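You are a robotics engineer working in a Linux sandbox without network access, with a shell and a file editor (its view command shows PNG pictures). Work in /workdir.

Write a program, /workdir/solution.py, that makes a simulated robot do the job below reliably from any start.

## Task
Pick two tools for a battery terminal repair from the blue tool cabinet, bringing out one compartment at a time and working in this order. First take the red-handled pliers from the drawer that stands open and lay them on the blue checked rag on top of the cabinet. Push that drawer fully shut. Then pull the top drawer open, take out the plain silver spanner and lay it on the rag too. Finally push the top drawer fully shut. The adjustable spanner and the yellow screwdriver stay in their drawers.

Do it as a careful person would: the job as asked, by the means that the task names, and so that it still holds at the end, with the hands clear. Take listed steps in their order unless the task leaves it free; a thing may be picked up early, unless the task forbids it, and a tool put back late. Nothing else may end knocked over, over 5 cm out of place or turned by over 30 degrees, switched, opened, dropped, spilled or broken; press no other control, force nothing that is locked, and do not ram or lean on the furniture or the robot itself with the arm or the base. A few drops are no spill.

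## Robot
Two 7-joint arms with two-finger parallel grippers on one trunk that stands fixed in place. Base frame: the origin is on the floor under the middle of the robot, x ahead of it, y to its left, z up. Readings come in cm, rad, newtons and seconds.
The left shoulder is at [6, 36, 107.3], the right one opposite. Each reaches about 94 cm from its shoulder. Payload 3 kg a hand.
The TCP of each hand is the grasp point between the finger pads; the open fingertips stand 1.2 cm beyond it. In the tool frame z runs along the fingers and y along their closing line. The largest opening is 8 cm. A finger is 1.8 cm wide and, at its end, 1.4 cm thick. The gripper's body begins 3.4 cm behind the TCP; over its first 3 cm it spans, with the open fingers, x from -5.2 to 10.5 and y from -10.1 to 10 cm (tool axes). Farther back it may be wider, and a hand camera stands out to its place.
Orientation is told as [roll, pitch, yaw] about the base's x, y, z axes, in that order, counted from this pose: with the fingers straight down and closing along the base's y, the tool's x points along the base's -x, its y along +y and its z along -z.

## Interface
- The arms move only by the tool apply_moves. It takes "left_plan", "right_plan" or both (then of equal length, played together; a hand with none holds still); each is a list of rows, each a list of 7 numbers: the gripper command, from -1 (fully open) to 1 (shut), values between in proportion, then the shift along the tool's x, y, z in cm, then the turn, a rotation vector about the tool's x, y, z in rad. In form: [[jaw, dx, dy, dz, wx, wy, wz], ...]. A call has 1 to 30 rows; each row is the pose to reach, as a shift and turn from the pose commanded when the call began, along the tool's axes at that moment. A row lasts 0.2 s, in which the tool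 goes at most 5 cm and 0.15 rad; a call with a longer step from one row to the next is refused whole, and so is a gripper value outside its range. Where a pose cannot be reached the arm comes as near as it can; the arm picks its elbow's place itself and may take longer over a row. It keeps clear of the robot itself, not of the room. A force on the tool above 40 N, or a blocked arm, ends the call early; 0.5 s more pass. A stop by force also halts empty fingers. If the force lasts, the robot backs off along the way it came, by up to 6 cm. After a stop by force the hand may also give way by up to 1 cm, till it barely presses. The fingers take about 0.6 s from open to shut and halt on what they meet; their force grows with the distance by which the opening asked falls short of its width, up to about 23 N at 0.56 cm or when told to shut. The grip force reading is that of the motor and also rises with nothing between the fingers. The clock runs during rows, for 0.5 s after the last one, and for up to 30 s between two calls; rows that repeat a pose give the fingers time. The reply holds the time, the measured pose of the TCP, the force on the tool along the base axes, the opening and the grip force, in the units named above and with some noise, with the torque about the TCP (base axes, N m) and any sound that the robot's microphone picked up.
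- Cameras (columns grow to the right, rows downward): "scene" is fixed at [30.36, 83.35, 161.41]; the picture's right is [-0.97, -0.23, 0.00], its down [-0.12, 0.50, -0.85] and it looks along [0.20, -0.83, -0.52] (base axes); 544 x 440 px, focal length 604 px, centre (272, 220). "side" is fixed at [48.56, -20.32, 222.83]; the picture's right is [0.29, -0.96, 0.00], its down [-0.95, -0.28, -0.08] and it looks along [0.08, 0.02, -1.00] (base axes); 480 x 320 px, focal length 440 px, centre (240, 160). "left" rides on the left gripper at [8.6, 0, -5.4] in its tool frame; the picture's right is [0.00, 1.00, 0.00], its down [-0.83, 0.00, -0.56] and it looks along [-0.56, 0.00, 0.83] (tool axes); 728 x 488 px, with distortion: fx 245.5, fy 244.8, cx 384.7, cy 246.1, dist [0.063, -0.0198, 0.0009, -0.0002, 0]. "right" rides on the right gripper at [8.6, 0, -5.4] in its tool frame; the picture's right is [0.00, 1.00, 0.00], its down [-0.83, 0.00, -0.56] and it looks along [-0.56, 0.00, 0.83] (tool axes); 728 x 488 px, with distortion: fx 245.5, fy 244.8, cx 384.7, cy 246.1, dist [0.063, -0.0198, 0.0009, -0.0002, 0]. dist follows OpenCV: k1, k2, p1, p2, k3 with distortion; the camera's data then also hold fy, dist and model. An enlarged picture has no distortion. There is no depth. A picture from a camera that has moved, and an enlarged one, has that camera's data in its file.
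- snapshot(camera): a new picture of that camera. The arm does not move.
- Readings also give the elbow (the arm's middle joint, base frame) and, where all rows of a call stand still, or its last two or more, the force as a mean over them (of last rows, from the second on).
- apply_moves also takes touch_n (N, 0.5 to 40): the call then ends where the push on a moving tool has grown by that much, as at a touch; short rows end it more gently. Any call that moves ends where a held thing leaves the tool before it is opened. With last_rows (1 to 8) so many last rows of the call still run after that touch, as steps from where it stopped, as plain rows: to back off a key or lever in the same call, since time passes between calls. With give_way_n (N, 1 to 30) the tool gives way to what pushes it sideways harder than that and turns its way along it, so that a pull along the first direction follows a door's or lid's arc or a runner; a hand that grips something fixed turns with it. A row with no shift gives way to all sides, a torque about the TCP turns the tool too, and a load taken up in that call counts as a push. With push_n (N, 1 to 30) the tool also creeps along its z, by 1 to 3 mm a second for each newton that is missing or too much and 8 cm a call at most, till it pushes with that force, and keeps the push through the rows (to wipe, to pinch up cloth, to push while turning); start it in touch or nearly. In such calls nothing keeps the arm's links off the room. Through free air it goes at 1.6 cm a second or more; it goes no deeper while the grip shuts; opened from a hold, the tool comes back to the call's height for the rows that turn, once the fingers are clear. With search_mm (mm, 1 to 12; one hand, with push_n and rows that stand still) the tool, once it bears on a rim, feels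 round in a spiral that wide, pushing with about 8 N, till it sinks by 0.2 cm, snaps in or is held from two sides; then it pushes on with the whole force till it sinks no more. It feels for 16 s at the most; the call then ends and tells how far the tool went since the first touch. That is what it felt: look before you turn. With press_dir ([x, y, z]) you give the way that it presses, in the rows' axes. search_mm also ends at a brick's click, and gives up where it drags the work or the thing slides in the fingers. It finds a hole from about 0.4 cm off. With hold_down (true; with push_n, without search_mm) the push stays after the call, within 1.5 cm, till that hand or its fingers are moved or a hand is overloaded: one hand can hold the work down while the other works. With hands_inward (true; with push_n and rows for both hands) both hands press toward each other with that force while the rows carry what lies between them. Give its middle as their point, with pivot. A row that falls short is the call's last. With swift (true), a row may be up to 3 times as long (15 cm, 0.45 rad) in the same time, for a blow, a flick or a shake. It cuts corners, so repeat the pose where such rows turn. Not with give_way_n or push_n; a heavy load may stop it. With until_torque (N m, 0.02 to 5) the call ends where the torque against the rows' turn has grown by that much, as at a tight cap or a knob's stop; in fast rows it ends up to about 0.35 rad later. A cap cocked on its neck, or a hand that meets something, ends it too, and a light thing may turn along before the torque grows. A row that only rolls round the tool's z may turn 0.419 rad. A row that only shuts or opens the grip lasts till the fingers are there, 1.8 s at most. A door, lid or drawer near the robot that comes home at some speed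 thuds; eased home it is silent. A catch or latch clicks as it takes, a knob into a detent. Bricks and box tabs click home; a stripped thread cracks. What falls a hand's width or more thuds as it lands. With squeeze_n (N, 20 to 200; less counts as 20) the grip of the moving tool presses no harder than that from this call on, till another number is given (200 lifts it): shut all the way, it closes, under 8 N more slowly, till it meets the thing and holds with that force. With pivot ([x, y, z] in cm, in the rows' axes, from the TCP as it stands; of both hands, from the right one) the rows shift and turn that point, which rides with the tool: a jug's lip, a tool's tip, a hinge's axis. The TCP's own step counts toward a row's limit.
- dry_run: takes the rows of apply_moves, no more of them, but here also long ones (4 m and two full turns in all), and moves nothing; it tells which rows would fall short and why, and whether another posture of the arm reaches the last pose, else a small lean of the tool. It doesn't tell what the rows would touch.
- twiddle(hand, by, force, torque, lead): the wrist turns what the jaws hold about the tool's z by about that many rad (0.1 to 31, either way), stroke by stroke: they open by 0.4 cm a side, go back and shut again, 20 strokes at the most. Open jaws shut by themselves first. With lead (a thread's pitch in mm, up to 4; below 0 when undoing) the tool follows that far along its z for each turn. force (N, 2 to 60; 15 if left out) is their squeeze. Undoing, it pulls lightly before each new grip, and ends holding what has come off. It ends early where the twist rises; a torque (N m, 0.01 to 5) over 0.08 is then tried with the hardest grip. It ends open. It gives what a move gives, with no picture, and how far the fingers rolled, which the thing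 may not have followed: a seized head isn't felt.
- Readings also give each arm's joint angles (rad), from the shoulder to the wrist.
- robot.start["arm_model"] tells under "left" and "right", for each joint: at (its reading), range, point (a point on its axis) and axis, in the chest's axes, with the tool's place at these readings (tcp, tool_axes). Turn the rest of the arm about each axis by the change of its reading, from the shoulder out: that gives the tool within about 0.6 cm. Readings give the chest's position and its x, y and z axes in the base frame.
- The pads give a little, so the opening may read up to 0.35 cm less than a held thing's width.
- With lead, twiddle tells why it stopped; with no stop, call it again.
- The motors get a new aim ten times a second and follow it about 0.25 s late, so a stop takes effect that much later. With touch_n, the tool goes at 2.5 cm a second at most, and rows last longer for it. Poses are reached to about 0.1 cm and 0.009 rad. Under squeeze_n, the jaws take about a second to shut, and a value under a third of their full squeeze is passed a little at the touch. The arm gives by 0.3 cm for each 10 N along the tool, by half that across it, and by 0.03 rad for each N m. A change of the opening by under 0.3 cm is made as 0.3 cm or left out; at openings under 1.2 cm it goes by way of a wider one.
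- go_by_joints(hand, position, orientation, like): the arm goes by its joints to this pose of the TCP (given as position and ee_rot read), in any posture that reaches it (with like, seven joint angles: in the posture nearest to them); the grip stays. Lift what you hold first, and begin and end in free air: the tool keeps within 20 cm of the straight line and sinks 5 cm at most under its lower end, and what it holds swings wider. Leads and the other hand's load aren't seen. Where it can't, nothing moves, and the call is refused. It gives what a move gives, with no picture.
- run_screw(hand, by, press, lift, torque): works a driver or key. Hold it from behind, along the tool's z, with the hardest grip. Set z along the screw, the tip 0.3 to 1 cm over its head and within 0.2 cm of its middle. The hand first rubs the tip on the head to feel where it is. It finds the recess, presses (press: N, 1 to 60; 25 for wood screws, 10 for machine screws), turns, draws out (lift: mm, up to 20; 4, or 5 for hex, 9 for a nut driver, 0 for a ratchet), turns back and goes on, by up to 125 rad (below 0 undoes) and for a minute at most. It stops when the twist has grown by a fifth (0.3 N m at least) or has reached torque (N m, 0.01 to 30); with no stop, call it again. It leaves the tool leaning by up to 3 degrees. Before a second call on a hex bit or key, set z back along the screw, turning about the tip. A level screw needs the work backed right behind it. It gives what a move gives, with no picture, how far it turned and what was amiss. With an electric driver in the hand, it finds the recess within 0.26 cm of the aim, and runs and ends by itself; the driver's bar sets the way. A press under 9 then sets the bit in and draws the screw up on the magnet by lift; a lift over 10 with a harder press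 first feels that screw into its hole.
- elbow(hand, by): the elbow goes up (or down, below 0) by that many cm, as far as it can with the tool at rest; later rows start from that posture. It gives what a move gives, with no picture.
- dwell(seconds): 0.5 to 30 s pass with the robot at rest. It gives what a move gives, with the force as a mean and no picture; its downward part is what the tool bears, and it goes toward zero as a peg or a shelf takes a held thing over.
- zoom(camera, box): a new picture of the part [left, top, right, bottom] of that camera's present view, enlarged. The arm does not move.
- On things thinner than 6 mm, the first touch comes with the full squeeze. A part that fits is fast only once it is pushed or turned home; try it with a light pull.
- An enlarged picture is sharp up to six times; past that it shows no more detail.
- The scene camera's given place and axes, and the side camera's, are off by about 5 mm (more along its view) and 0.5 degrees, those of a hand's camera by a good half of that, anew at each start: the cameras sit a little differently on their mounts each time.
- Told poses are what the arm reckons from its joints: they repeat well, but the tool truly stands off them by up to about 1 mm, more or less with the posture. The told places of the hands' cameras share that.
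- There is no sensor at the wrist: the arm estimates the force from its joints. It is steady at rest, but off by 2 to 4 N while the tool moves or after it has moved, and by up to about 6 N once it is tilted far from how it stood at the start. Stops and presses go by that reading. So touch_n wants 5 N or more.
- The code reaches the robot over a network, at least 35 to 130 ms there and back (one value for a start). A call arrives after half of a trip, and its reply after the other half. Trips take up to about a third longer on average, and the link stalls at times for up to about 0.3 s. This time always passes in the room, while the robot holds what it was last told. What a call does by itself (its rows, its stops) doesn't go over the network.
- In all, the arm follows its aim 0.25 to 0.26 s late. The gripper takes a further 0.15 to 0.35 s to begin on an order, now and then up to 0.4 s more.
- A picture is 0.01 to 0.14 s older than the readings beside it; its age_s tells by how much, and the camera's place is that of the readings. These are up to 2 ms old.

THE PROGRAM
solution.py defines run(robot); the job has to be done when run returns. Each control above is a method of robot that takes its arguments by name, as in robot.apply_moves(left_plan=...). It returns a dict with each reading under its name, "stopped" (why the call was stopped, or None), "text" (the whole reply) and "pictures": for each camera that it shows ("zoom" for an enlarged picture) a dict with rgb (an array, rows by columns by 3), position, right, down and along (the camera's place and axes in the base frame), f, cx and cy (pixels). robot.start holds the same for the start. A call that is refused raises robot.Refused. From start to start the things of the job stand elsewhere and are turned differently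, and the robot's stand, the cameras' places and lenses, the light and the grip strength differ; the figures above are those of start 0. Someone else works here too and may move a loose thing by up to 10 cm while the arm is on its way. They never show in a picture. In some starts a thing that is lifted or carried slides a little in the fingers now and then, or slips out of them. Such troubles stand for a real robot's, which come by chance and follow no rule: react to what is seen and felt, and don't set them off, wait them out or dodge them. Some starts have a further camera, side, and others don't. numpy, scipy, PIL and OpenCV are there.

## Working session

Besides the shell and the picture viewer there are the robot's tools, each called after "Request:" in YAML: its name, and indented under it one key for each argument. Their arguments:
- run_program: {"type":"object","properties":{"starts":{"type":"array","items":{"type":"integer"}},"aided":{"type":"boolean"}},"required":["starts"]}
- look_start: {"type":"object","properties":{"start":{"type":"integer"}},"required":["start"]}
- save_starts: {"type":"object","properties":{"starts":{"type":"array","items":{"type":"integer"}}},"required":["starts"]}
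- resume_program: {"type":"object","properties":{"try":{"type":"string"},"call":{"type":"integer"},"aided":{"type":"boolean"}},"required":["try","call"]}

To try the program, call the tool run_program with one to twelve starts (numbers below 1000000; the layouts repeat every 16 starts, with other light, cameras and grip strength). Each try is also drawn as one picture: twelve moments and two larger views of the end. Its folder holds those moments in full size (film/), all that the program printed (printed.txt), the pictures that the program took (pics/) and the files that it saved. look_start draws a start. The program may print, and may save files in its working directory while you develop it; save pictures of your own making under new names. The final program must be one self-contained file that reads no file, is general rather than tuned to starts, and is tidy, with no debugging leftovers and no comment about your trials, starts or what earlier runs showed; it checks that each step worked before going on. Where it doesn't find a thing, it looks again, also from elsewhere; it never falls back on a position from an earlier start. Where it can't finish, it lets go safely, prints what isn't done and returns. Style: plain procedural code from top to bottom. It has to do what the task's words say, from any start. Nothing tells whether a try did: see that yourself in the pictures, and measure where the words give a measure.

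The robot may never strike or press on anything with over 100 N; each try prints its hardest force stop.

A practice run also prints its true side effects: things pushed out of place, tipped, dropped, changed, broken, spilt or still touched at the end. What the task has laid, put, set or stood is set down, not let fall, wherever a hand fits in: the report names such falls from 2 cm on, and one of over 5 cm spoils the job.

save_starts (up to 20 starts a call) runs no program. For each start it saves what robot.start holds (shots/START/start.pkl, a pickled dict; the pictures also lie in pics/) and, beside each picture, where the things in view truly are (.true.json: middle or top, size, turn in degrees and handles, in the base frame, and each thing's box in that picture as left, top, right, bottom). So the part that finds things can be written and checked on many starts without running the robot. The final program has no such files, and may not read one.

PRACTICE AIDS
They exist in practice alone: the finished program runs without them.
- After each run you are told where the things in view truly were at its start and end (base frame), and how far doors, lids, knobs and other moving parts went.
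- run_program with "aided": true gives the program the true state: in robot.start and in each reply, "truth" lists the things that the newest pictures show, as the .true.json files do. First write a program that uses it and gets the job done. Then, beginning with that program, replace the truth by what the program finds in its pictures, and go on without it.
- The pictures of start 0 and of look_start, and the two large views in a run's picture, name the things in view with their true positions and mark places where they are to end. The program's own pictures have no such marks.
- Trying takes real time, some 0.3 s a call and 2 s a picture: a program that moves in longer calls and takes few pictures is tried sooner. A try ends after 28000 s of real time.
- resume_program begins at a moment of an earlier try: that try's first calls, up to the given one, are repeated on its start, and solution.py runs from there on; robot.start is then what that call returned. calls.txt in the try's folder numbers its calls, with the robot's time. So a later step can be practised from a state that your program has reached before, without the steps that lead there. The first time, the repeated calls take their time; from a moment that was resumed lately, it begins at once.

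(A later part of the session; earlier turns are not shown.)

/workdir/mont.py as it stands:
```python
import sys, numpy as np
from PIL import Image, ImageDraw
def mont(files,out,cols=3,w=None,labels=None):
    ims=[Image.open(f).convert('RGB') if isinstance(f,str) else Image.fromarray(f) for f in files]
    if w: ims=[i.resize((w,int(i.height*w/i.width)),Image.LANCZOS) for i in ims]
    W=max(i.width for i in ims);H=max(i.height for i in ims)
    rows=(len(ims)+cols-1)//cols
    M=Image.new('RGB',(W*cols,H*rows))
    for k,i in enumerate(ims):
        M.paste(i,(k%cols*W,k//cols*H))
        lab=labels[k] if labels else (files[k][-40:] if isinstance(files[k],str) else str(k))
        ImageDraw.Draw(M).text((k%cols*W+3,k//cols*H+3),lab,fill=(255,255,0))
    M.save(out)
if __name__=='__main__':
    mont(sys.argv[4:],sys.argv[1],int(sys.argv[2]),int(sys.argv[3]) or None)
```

View /workdir/tmp/a.png

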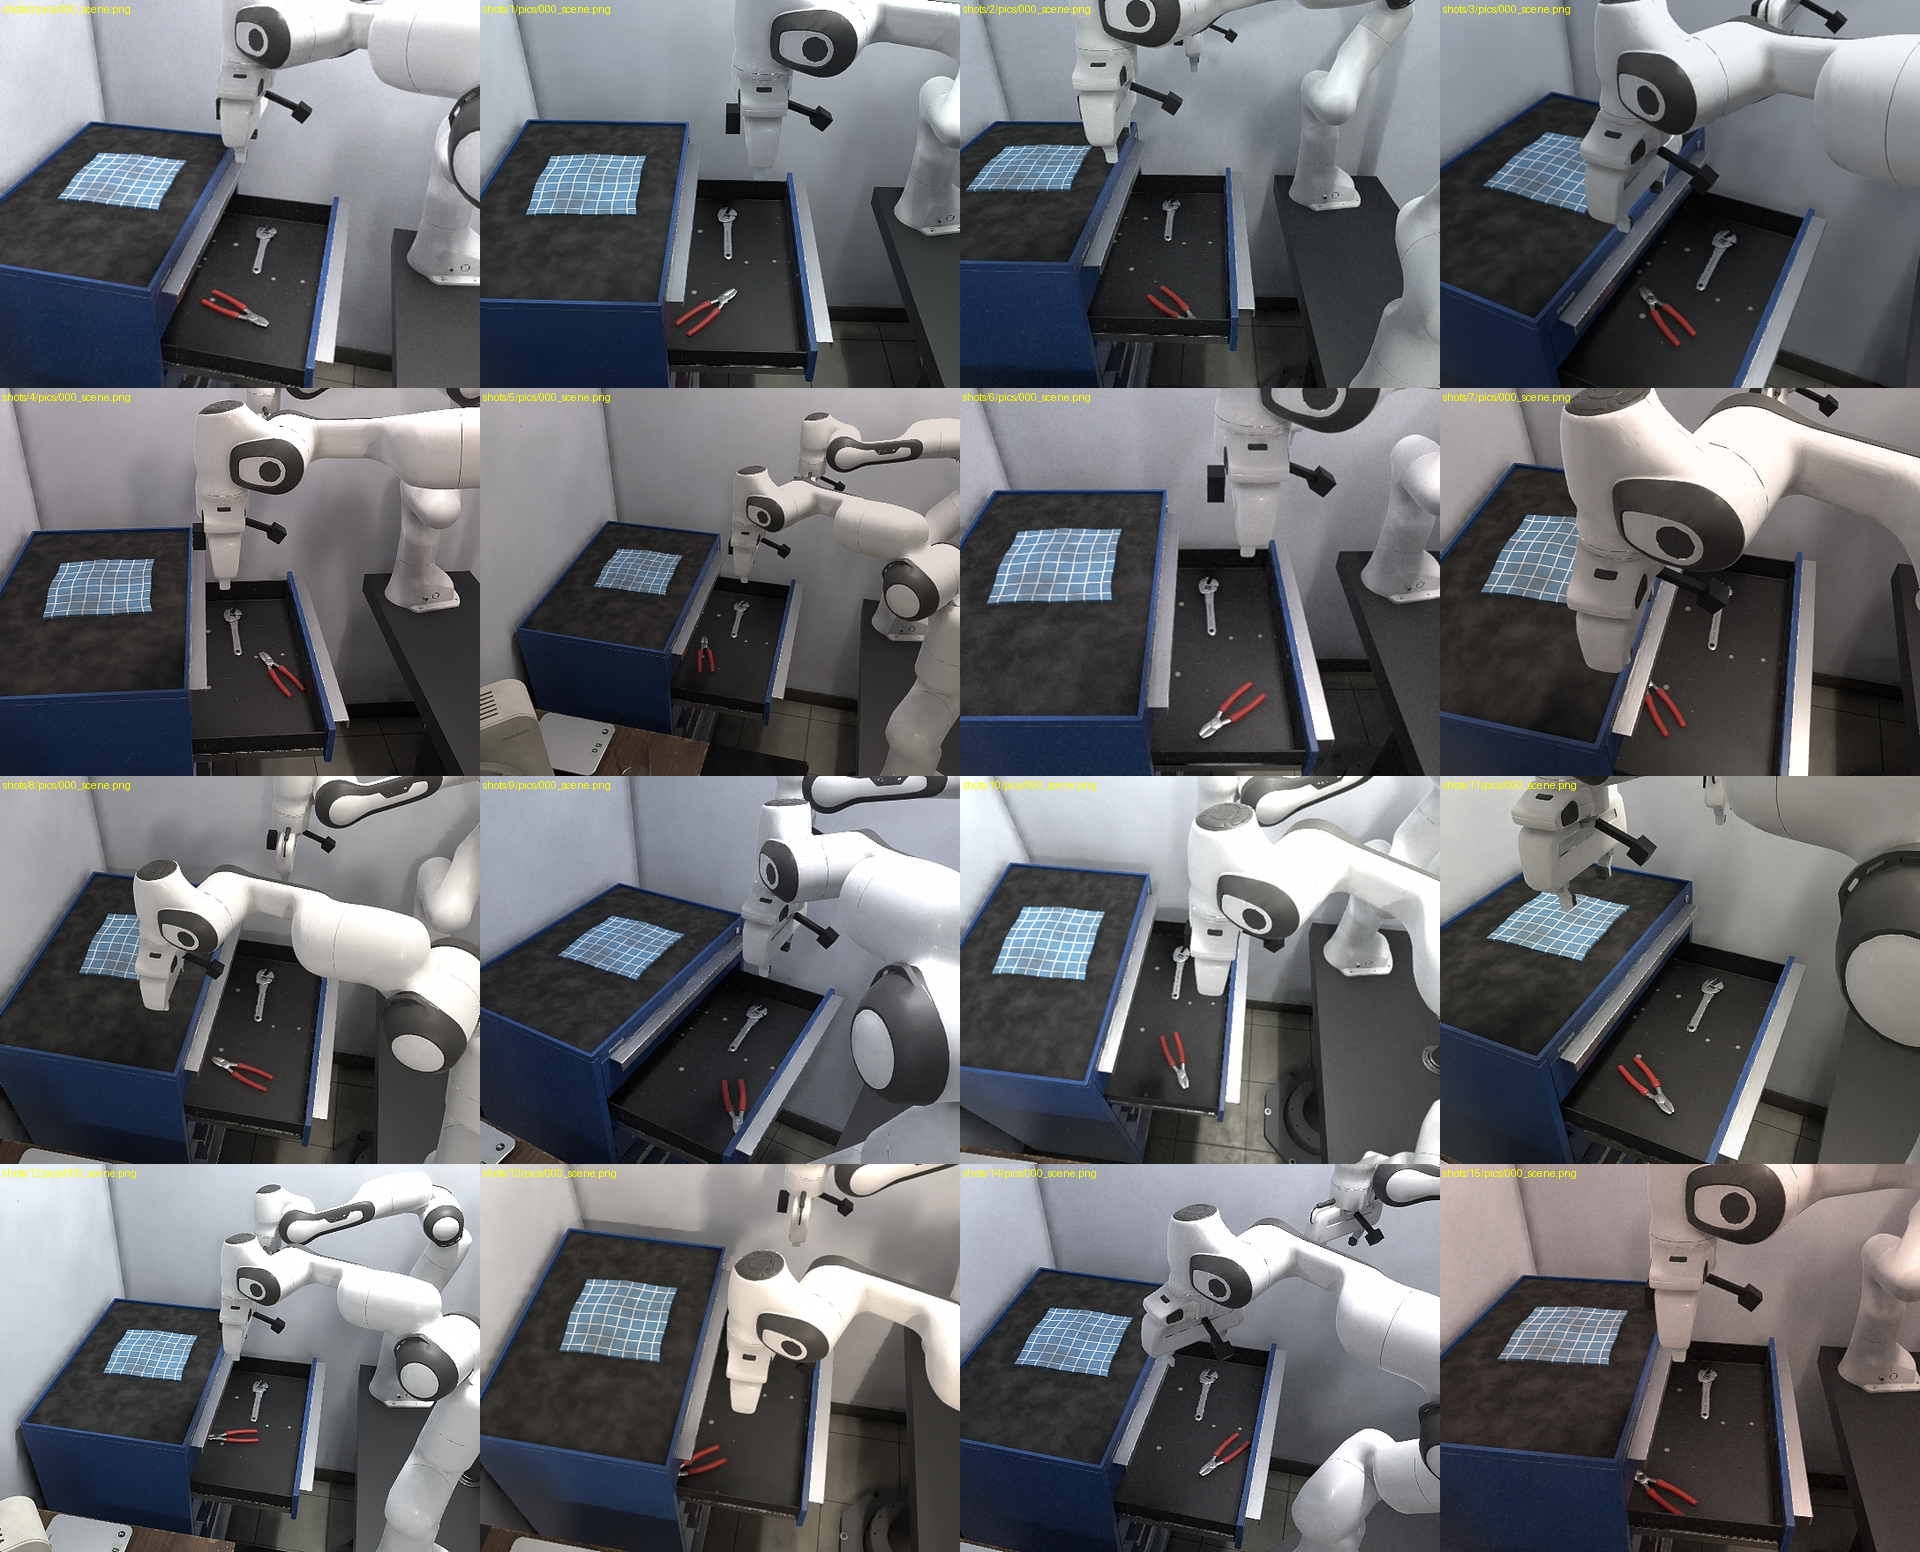

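View /workdir/tmp/b.png

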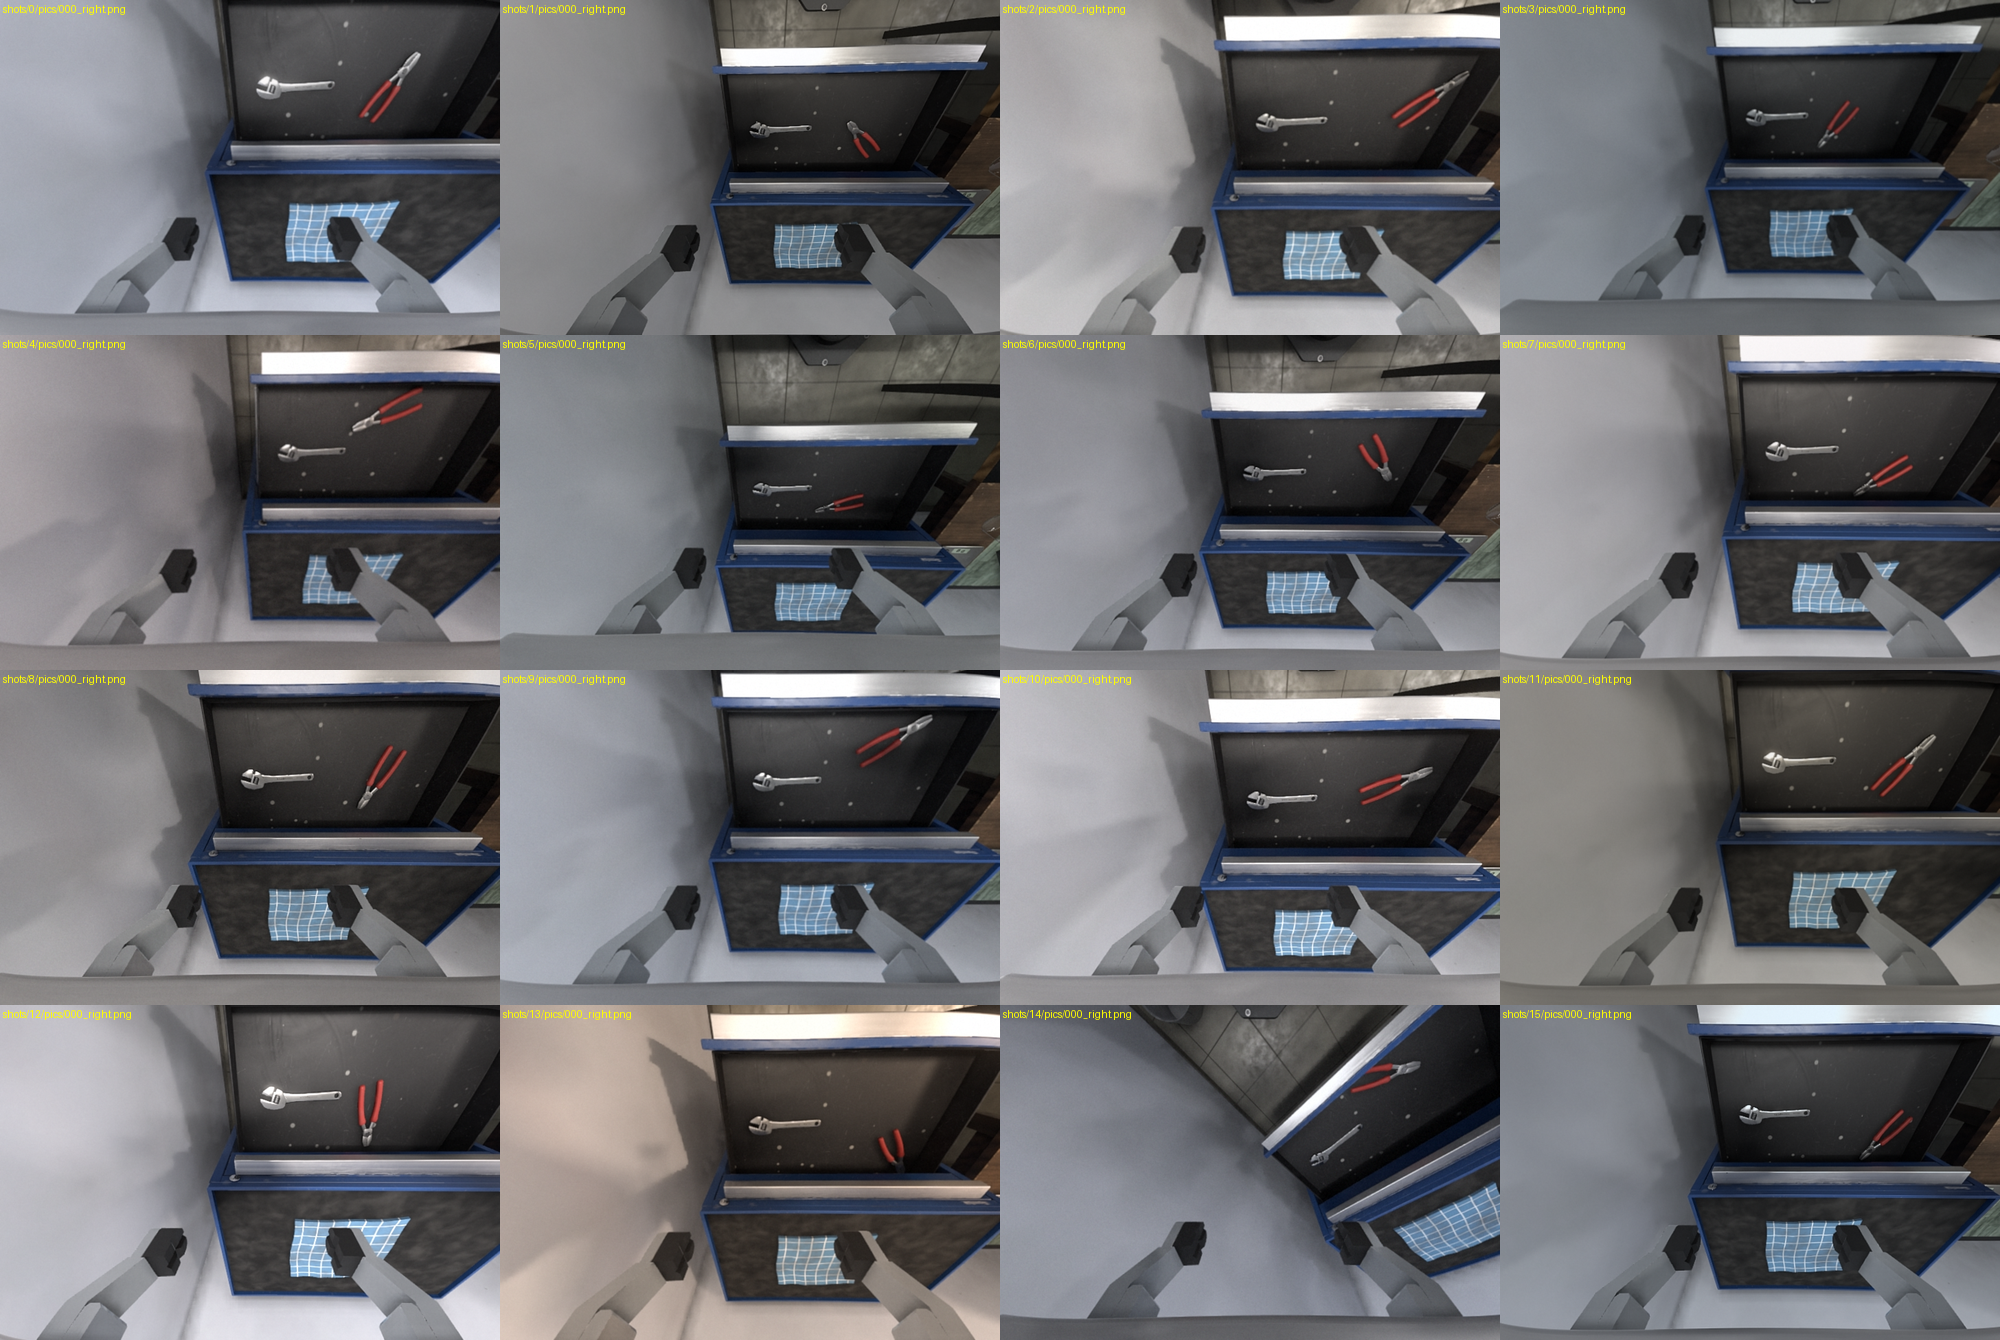

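View /workdir/tmp/c.png

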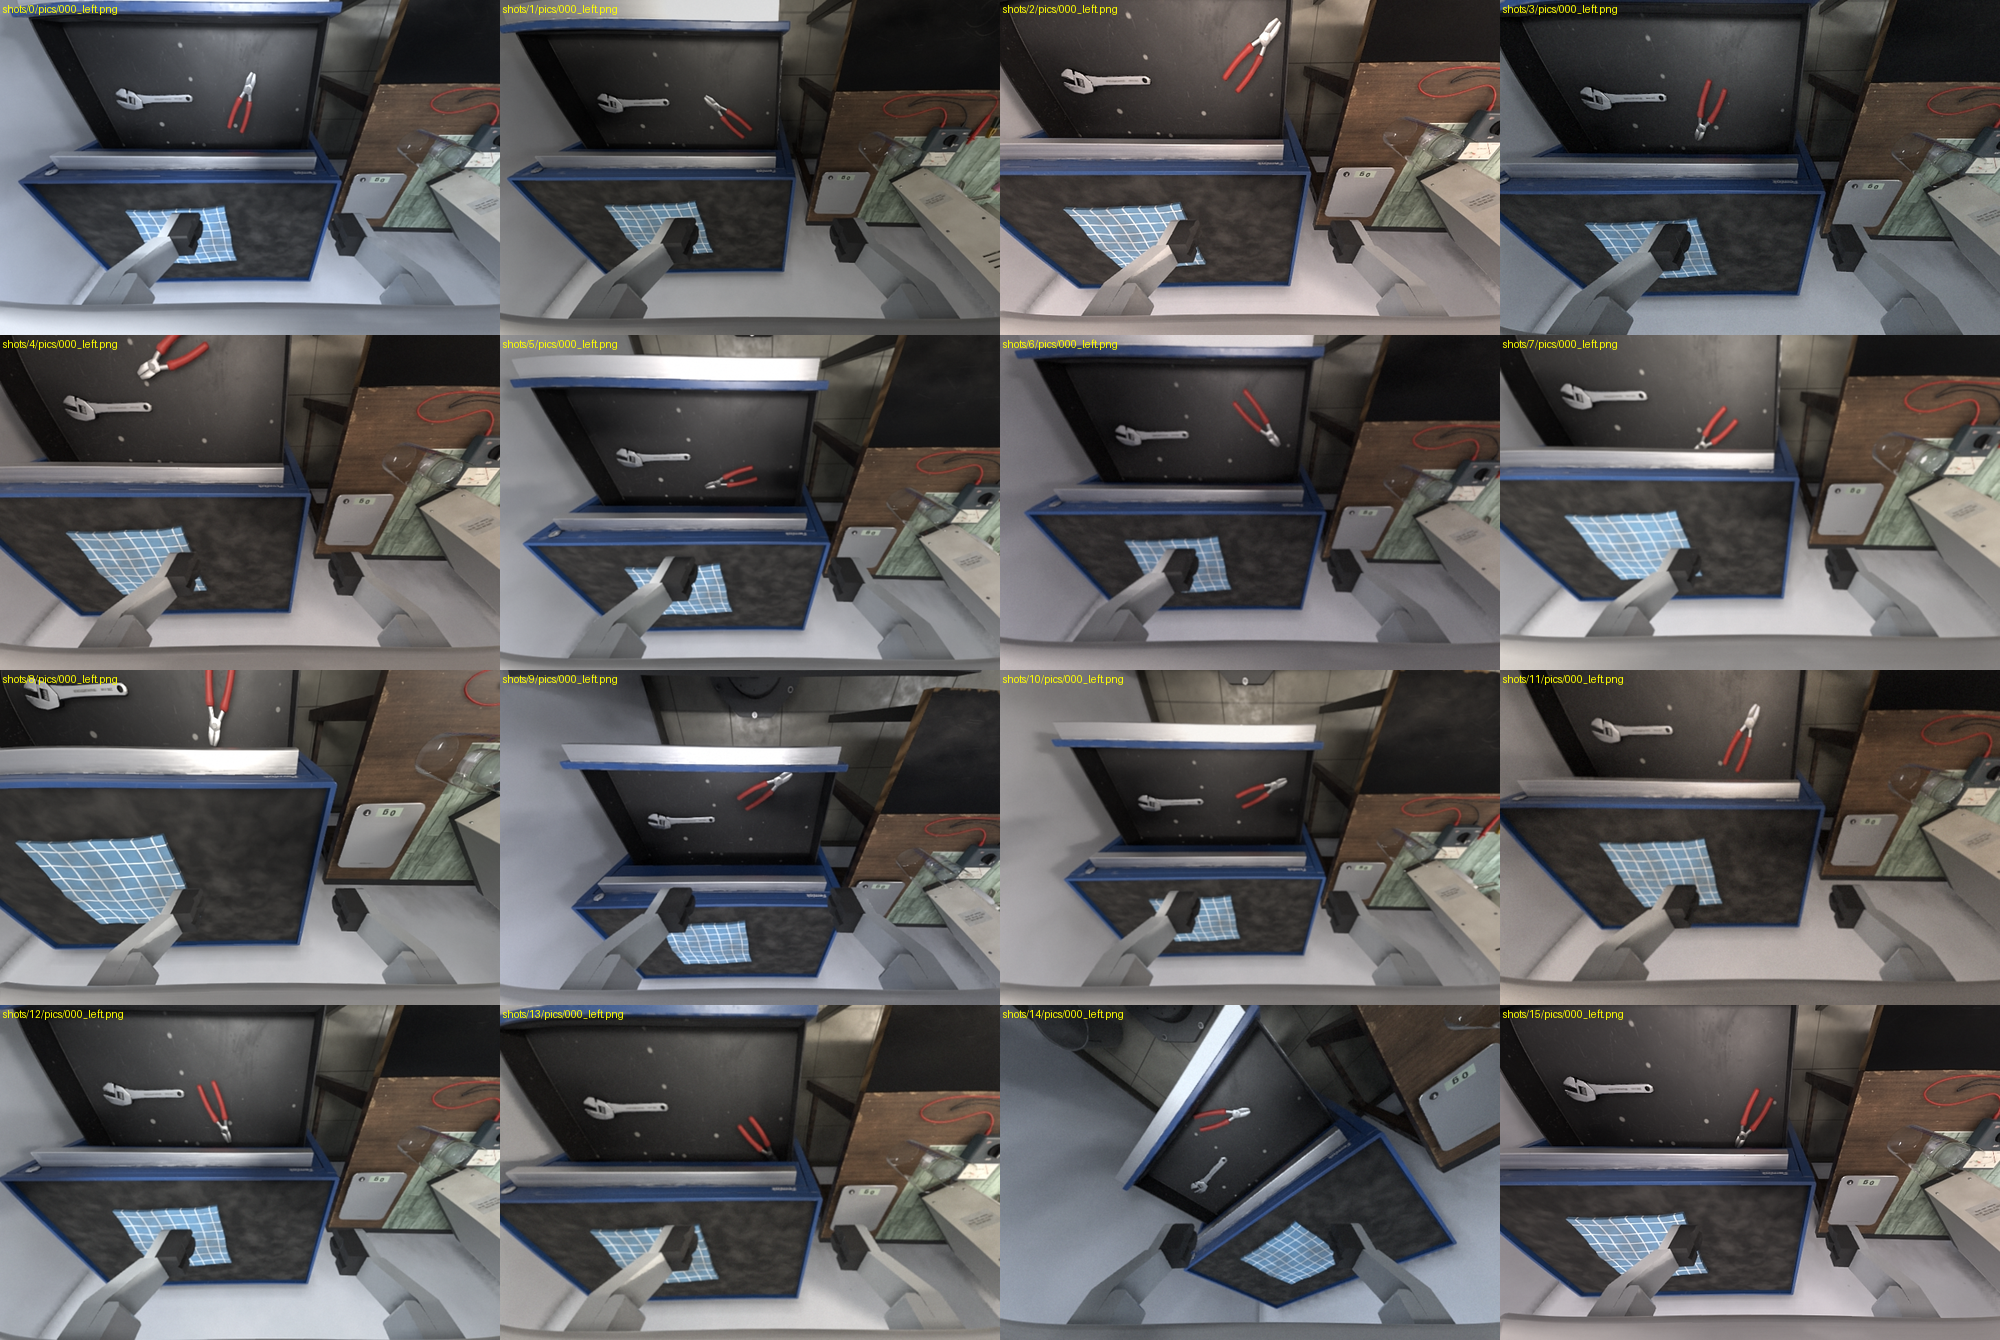

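```bash
cd /workdir; python3 -c "
import pickle, numpy as np
from scipy.spatial.transform import Rotation as Ro
np.set_printoptions(precision=3,suppress=True,linewidth=200)
R0=np.diag([-1.,1,-1])
for i in range(20):
    s=pickle.load(open(f'shots/{i}/start.pkl','rb'))
    for h in ['left','right']:
        p=s['pictures'][h]; R=Ro.from_euler('xyz',s[h+'_ee_rot']).as_matrix()@R0
        print(i,h,R.T@(p['position']-s[h+'_position']),R.T@p['along'],R.T@p['right'],p['f'],p['cx'],p['cy'],s[h+'_ee_rot'],s[h+'_joint angles'])
    for c in ['scene','side']:
        p=s['pictures'][c]; print('    ',c,p['position'],p['along'],p['f'],p['rgb'].shape)
"
python3 -c "
from PIL import Image
a=Image.open('/workdir/shots/2/pics/000_scene.png').crop((60,130,380,420)).resize((1280,1160),Image.BICUBIC);a.save('/workdir/tmp/a.png')
"
```

```text
0 left [ 8.749  0.01  -5.378] [-0.562 -0.     0.827] [0. 1. 0.] 245.5 384.7 246.1 [0.0, -0.002, 0.0] [0.595, -0.007, 0.113, 1.742, 0.0, 1.405, 0.71]
0 right [ 8.68   0.029 -5.34 ] [-0.562  0.     0.827] [0.001 1.    0.   ] 245.5 384.7 246.1 [0.0, 0.0, 0.001] [-0.066, -0.305, -0.021, 2.105, -0.007, 1.344, -0.087]
     scene [ 30.36  83.35 161.41] [ 0.199 -0.831 -0.519] 604.4 (440, 544, 3)
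     side [ 48.56 -20.32 222.83] [ 0.081  0.024 -0.996] 439.6 (320, 480, 3)
1 left [ 8.721 -0.01  -5.333] [-0.563  0.001  0.826] [ 0.001  1.    -0.001] 245.5 384.7 246.1 [0.0, 0.002, 0.0] [0.337, -0.021, 0.091, 1.649, 0.002, 1.513, 0.426]
1 right [ 8.67  0.05 -5.36] [-0.563  0.002  0.827] [ 0.001  1.    -0.001] 245.5 384.7 246.1 [0.0, 0.0, 0.0] [-0.016, -0.417, 0.08, 2.072, 0.033, 1.485, 0.056]
     scene [ 60.28  86.14 169.57] [ 0.026 -0.8   -0.599] 604.4 (440, 544, 3)
     side [ 56.72  -9.7  187.47] [ 0.056 -0.112 -0.992] 317.5 (320, 480, 3)
2 left [ 8.699 -0.007 -5.367] [-0.562  0.001  0.827] [0.003 1.    0.001] 245.5 384.7 246.1 [0.0, -0.002, -0.002] [0.213, -0.161, 0.15, 2.0, 0.023, 1.299, 0.353]
2 right [ 8.661  0.03  -5.313] [-0.563  0.     0.827] [0.002 1.    0.001] 245.5 384.7 246.1 [0.0, 0.002, 0.0] [0.07, -0.579, 0.08, 2.34, 0.045, 1.382, 0.129]
     scene [ 38.14  78.64 144.55] [ 0.037 -0.855 -0.518] 460.9 (440, 544, 3)
     side [ 16.55 -18.3  187.92] [ 0.3    0.154 -0.941] 264.5 (320, 480, 3)
3 left [ 8.72  0.01 -5.33] [-0.562  0.     0.827] [ 0.  1. -0.] 245.5 384.7 246.1 [0.0, 0.0, 0.0] [0.316, 0.049, 0.075, 1.77, -0.003, 1.323, 0.393]
3 right [ 8.48  0.07 -5.11] [-0.561  0.     0.828] [-0.  1. -0.] 245.5 384.7 246.1 [0.0, 0.0, 0.0] [0.101, -0.258, 0.096, 1.894, 0.024, 1.506, 0.192]
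     scene [ 29.46  64.97 161.86] [ 0.341 -0.73  -0.592] 604.4 (440, 544, 3)
     side [ 56.6    4.82 198.17] [-0.006 -0.122 -0.993] 367.7 (320, 480, 3)
4 left [ 8.73  0.02 -5.37] [-0.562 -0.     0.827] [0.    1.    0.001] 245.5 384.7 246.1 [0.0, 0.0, 0.0] [0.232, 0.195, 0.084, 1.527, -0.016, 1.421, 0.316]
4 right [ 8.74  0.07 -5.29] [-0.563 -0.001  0.826] [-0.     1.     0.001] 245.5 384.7 246.1 [0.0, 0.0, 0.0] [0.002, -0.281, -0.021, 2.019, -0.005, 1.403, -0.017]
     scene [ 67.29  99.2  168.33] [-0.055 -0.84  -0.541] 604.4 (440, 544, 3)
     side [ 44.23 -21.42 190.77] [ 0.193  0.159 -0.968] 351.1 (320, 480, 3)
5 left [ 8.72  0.02 -5.36] [-0.561  0.002  0.828] [ 0.     1.    -0.002] 245.5 384.7 246.1 [0.0, 0.0, 0.0] [0.494, -0.028, 0.082, 1.801, 0.002, 1.367, 0.576]
5 right [ 8.67   0.067 -5.31 ] [-0.56   0.001  0.828] [ 0.001  1.    -0.001] 245.5 384.7 246.1 [-0.001, 0.0, -0.002] [0.014, -0.677, 0.056, 2.358, 0.033, 1.459, 0.054]
     scene [ 31.8  124.43 198.56] [ 0.185 -0.797 -0.575] 604.4 (440, 544, 3)
     side [ 42.5  -16.24 195.28] [ 0.141  0.044 -0.989] 253.3 (320, 480, 3)
6 left [ 8.71  0.   -5.35] [-0.562 -0.001  0.827] [-0.001  1.     0.001] 245.5 384.7 246.1 [0.0, 0.0, 0.0] [0.436, -0.033, 0.126, 1.707, 0.003, 1.468, 0.56]
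6 right [ 8.67   0.037 -5.33 ] [-0.562 -0.001  0.827] [-0.     1.     0.002] 245.5 384.7 246.1 [0.0, 0.0, 0.002] [0.038, -0.63, 0.084, 2.327, 0.049, 1.443, 0.098]
     scene [ 58.63  56.41 157.24] [-0.003 -0.74  -0.673] 500.0 (440, 544, 3)
     side [ 46.31 -29.05 183.21] [ 0.17   0.237 -0.956] 439.6 (320, 480, 3)
7 left [ 8.72  0.   -5.37] [-0.564 -0.001  0.826] [-0.001  1.     0.   ] 245.5 384.7 246.1 [0.0, 0.0, 0.0] [0.199, 0.243, 0.084, 1.396, -0.019, 1.504, 0.283]
7 right [ 8.66  0.05 -5.35] [-0.564 -0.     0.826] [-0.001  1.    -0.   ] 245.5 384.7 246.1 [0.0, 0.0, 0.0] [-0.014, -0.239, 0.072, 2.058, 0.017, 1.323, 0.052]
     scene [ 53.64  53.08 166.5 ] [ 0.144 -0.666 -0.732] 544.7 (440, 544, 3)
     side [ 63.22 -12.81 189.3 ] [ 0.002  0.101 -0.995] 391.8 (320, 480, 3)
8 left [ 8.71  0.01 -5.36] [-0.562 -0.001  0.827] [-0.002  1.    -0.   ] 245.5 384.7 246.1 [0.0, 0.0, 0.0] [0.243, 0.182, 0.089, 1.644, -0.016, 1.316, 0.333]
8 right [ 8.68  0.06 -5.34] [-0.562 -0.001  0.827] [-0.002  1.     0.001] 245.5 384.7 246.1 [0.0, 0.0, 0.0] [0.11, -0.443, 0.117, 2.229, 0.051, 1.354, 0.206]
     scene [ 37.91  85.82 192.65] [ 0.134 -0.696 -0.706] 604.4 (440, 544, 3)
     side [ 46.33   5.67 193.89] [ 0.015 -0.102 -0.995] 341.9 (320, 480, 3)
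9 left [ 8.72  0.01 -5.34] [-0.562 -0.     0.827] [-0.001  1.    -0.001] 245.5 384.7 246.1 [0.0, 0.0, 0.0] [0.675, -0.461, 0.148, 2.258, 0.068, 1.34, 0.794]
9 right [ 8.671  0.017 -5.333] [-0.563  0.001  0.827] [-0.001  1.    -0.002] 245.5 384.7 246.1 [-0.002, 0.002, 0.002] [0.072, -0.517, 0.084, 2.217, 0.042, 1.442, 0.138]
     scene [  2.14  82.15 171.09] [ 0.396 -0.727 -0.561] 604.4 (440, 544, 3)
     side [ 14.89  -5.19 181.81] [ 0.432 -0.022 -0.901] 265.5 (320, 480, 3)
10 left [ 8.71  0.01 -5.36] [-0.562 -0.001  0.827] [0.    1.    0.001] 245.5 384.7 246.1 [0.0, 0.0, 0.0] [0.428, -0.209, 0.127, 1.894, 0.026, 1.456, 0.548]
10 right [ 8.701  0.013 -5.323] [-0.563  0.     0.827] [0.001 1.    0.   ] 245.5 384.7 246.1 [0.0, 0.002, -0.002] [0.099, -0.312, 0.084, 2.173, 0.028, 1.279, 0.173]
     scene [ 45.91  50.06 176.78] [ 0.07  -0.578 -0.813] 434.0 (440, 544, 3)
     side [ 59.51 -33.3  191.11] [-0.022  0.293 -0.956] 355.7 (320, 480, 3)
11 left [ 8.74  0.04 -5.38] [-0.561  0.002  0.828] [ 0.001  1.    -0.001] 245.5 384.7 246.1 [0.0, 0.0, 0.0] [0.328, 0.0, 0.087, 1.639, 0.0, 1.501, 0.415]
11 right [ 8.68  0.03 -5.36] [-0.561  0.002  0.828] [ 0.001  1.    -0.002] 245.5 384.7 246.1 [0.0, 0.0, 0.0] [0.009, -0.353, 0.077, 2.093, 0.026, 1.4, 0.077]
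     scene [ 21.2   63.94 155.31] [ 0.311 -0.73  -0.608] 535.2 (440, 544, 3)
     side [ 25.31 -13.54 192.12] [ 0.212  0.083 -0.974] 253.1 (320, 480, 3)
12 left [ 8.721 -0.027 -5.313] [-0.564  0.001  0.826] [0.003 1.    0.001] 245.5 384.7 246.1 [0.0, 0.002, -0.002] [0.403, -0.138, 0.108, 1.89, 0.016, 1.389, 0.506]
12 right [ 8.68  0.07 -5.32] [-0.563 -0.     0.827] [0.002 1.    0.001] 245.5 384.7 246.1 [0.0, 0.0, 0.0] [0.003, -0.344, 0.082, 2.183, 0.028, 1.302, 0.073]
     scene [ 30.03 116.56 196.47] [ 0.159 -0.787 -0.597] 604.4 (440, 544, 3)
     side [ 53.68  -8.12 187.55] [ 0.066 -0.068 -0.996] 372.9 (320, 480, 3)
13 left [ 8.695  0.038 -5.339] [-0.564 -0.001  0.826] [-0.001  1.     0.001] 245.5 384.7 246.1 [0.002, -0.001, 0.002] [0.312, 0.007, 0.08, 1.806, -0.002, 1.326, 0.394]
13 right [ 8.66  0.06 -5.32] [-0.562  0.     0.827] [-0.001  1.    -0.001] 245.5 384.7 246.1 [0.0, 0.0, 0.0] [0.087, -0.253, 0.073, 2.063, 0.019, 1.33, 0.154]
     scene [ 53.57  69.56 196.91] [ 0.101 -0.59  -0.801] 604.4 (440, 544, 3)
     side [ 37.06 -12.42 185.66] [ 0.34   0.125 -0.932] 332.3 (320, 480, 3)
14 left [ 8.709  0.007 -5.367] [-0.562  0.     0.828] [-0.  1. -0.] 245.5 384.7 246.1 [-0.002, -0.002, 0.002] [-0.257, -0.691, -0.086, 2.342, -0.052, 1.489, -0.316]
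14 right [ 8.65  0.06 -5.32] [-0.562  0.     0.827] [0.001 1.    0.001] 245.5 384.7 246.1 [0.0, 0.0, 0.0] [0.649, 0.049, 0.091, 1.567, -0.003, 1.525, 0.74]
     scene [-26.9   88.4  187.34] [ 0.628 -0.392 -0.672] 604.4 (440, 544, 3)
     side [ 76.85  22.59 189.49] [-0.309  0.192 -0.931] 371.5 (320, 480, 3)
15 left [ 8.75   0.008 -5.36 ] [-0.562 -0.001  0.827] [-0.     1.     0.001] 245.5 384.7 246.1 [0.0, 0.0, 0.002] [0.291, -0.159, 0.093, 2.026, 0.016, 1.274, 0.38]
15 right [ 8.689  0.023 -5.327] [-0.561  0.     0.828] [0.001 1.    0.   ] 245.5 384.7 246.1 [0.0, -0.002, -0.002] [0.129, -0.463, 0.117, 2.199, 0.052, 1.401, 0.225]
     scene [ 46.46  70.08 148.53] [ 0.101 -0.817 -0.567] 481.9 (440, 544, 3)
     side [ 34.71  -2.06 189.42] [ 0.267 -0.102 -0.958] 322.1 (320, 480, 3)
16 left [ 8.7   0.   -5.37] [-0.562  0.001  0.827] [ 0.001  1.    -0.001] 245.5 384.7 246.1 [0.0, 0.0, 0.0] [0.435, 0.276, 0.068, 1.403, -0.019, 1.464, 0.503]
16 right [ 8.656  0.053 -5.314] [-0.562  0.     0.827] [0.001 1.    0.   ] 245.5 384.7 246.1 [0.0, 0.003, -0.002] [-0.192, -0.634, -0.049, 2.456, -0.031, 1.319, -0.222]
     scene [ 32.84  51.33 144.05] [ 0.223 -0.787 -0.575] 565.4 (440, 544, 3)
     side [ 31.86 -22.63 183.19] [ 0.3    0.123 -0.946] 325.1 (320, 480, 3)
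17 left [ 8.71  0.02 -5.36] [-0.562 -0.     0.827] [-0.001  1.    -0.   ] 245.5 384.7 246.1 [0.0, 0.0, 0.0] [0.494, 0.012, 0.108, 1.859, -0.002, 1.269, 0.602]
17 right [ 8.669  0.07  -5.367] [-0.562  0.     0.827] [-0.  1. -0.] 245.5 384.7 246.1 [0.0, -0.002, 0.0] [0.038, -0.625, 0.01, 2.452, 0.007, 1.314, 0.045]
     scene [ 59.2   54.96 149.12] [ 0.058 -0.787 -0.614] 464.1 (440, 544, 3)
     side [ 53.66 -27.41 186.07] [ 0.14   0.151 -0.979] 384.8 (320, 480, 3)
18 left [ 8.72  0.01 -5.37] [-0.562  0.     0.827] [-0.     1.    -0.001] 245.5 384.7 246.1 [0.0, 0.0, 0.0] [0.201, 0.239, 0.086, 1.546, -0.021, 1.358, 0.288]
18 right [ 8.67  0.06 -5.32] [-0.563 -0.001  0.827] [-0.  1.  0.] 245.5 384.7 246.1 [0.0, 0.0, 0.0] [0.101, -0.215, 0.084, 1.869, 0.017, 1.487, 0.182]
     scene [ 97.6  -26.74 174.45] [-0.488  0.299 -0.82 ] 454.5 (440, 544, 3)
     side [ 29.98  -2.37 192.87] [ 0.173  0.039 -0.984] 223.3 (320, 480, 3)
19 left [ 8.73   0.021 -5.38 ] [-0.562 -0.001  0.827] [0.    1.    0.001] 245.5 384.7 246.1 [0.002, 0.0, 0.0] [0.141, 0.133, 0.11, 1.52, -0.016, 1.491, 0.253]
19 right [ 8.659  0.045 -5.327] [-0.562 -0.     0.827] [-0.001  1.    -0.   ] 245.5 384.7 246.1 [-0.001, -0.002, 0.0] [0.094, -0.248, 0.098, 2.0, 0.023, 1.388, 0.187]
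     scene [ 45.31  80.69 154.2 ] [ 0.059 -0.856 -0.514] 499.1 (440, 544, 3)
     side [ 28.62  11.98 194.16] [ 0.262 -0.247 -0.933] 313.0 (320, 480, 3)
```

View /workdir/tmp/a.png

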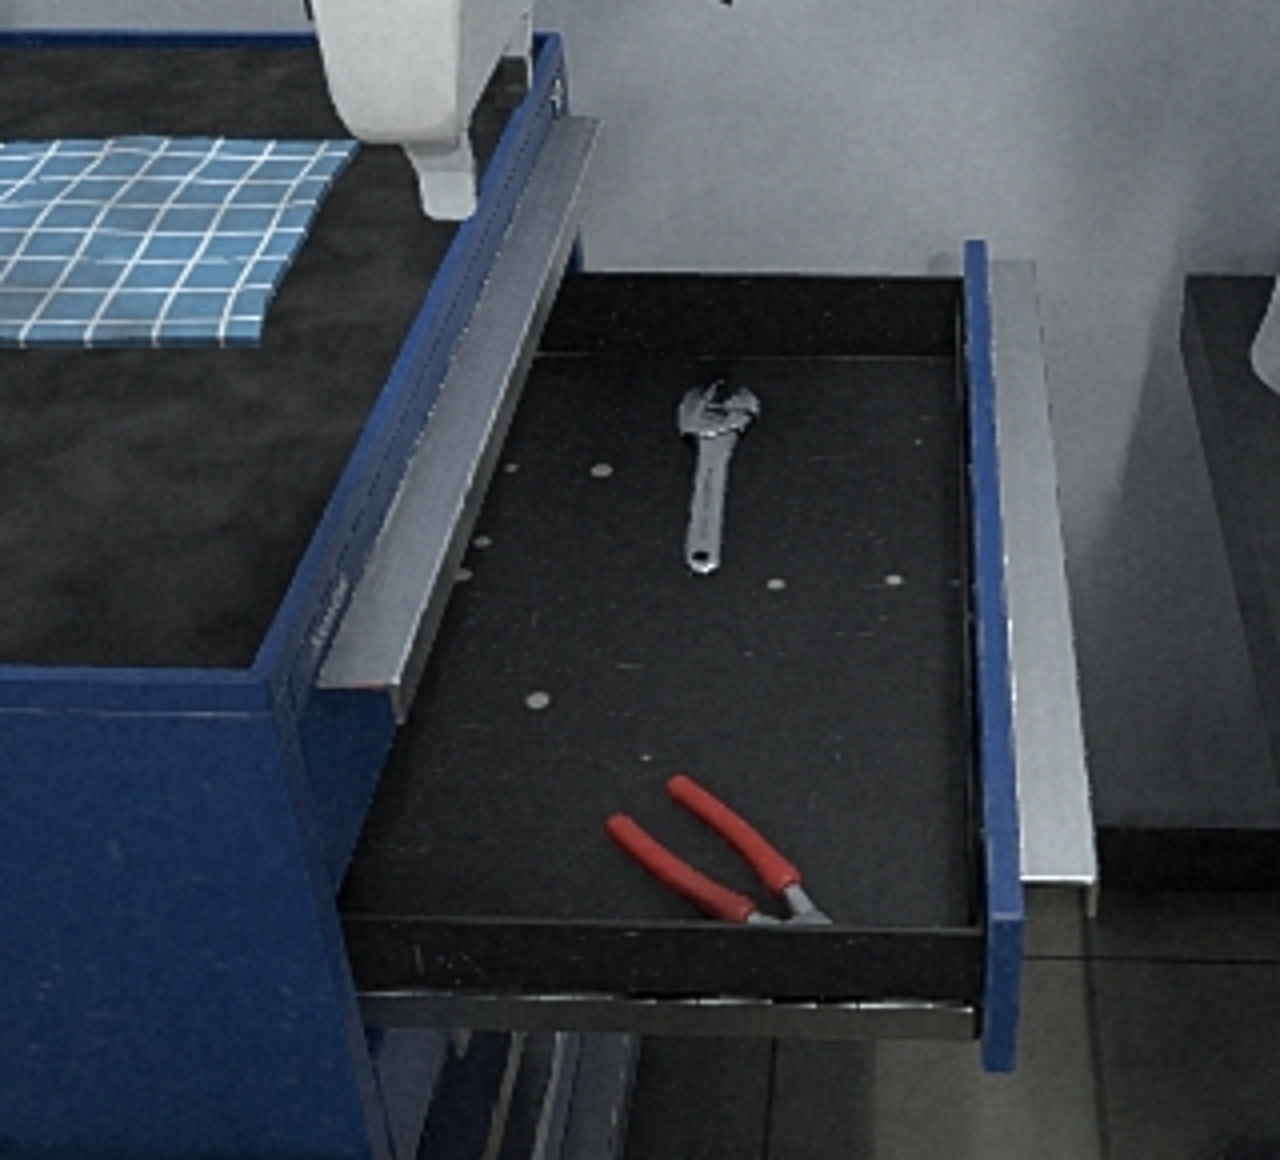

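```bash
cd /workdir; python3 -c "
from PIL import Image
a=Image.open('/workdir/shots/9/pics/000_left.png').crop((60,60,560,488)).resize((1500,1284),Image.BICUBIC);a.save('/workdir/tmp/a.png')
"; python3 mont.py tmp/b.png 2 900 shots/{18,16,17,19}/pics/000_scene.png
```

```text
(no output)
```

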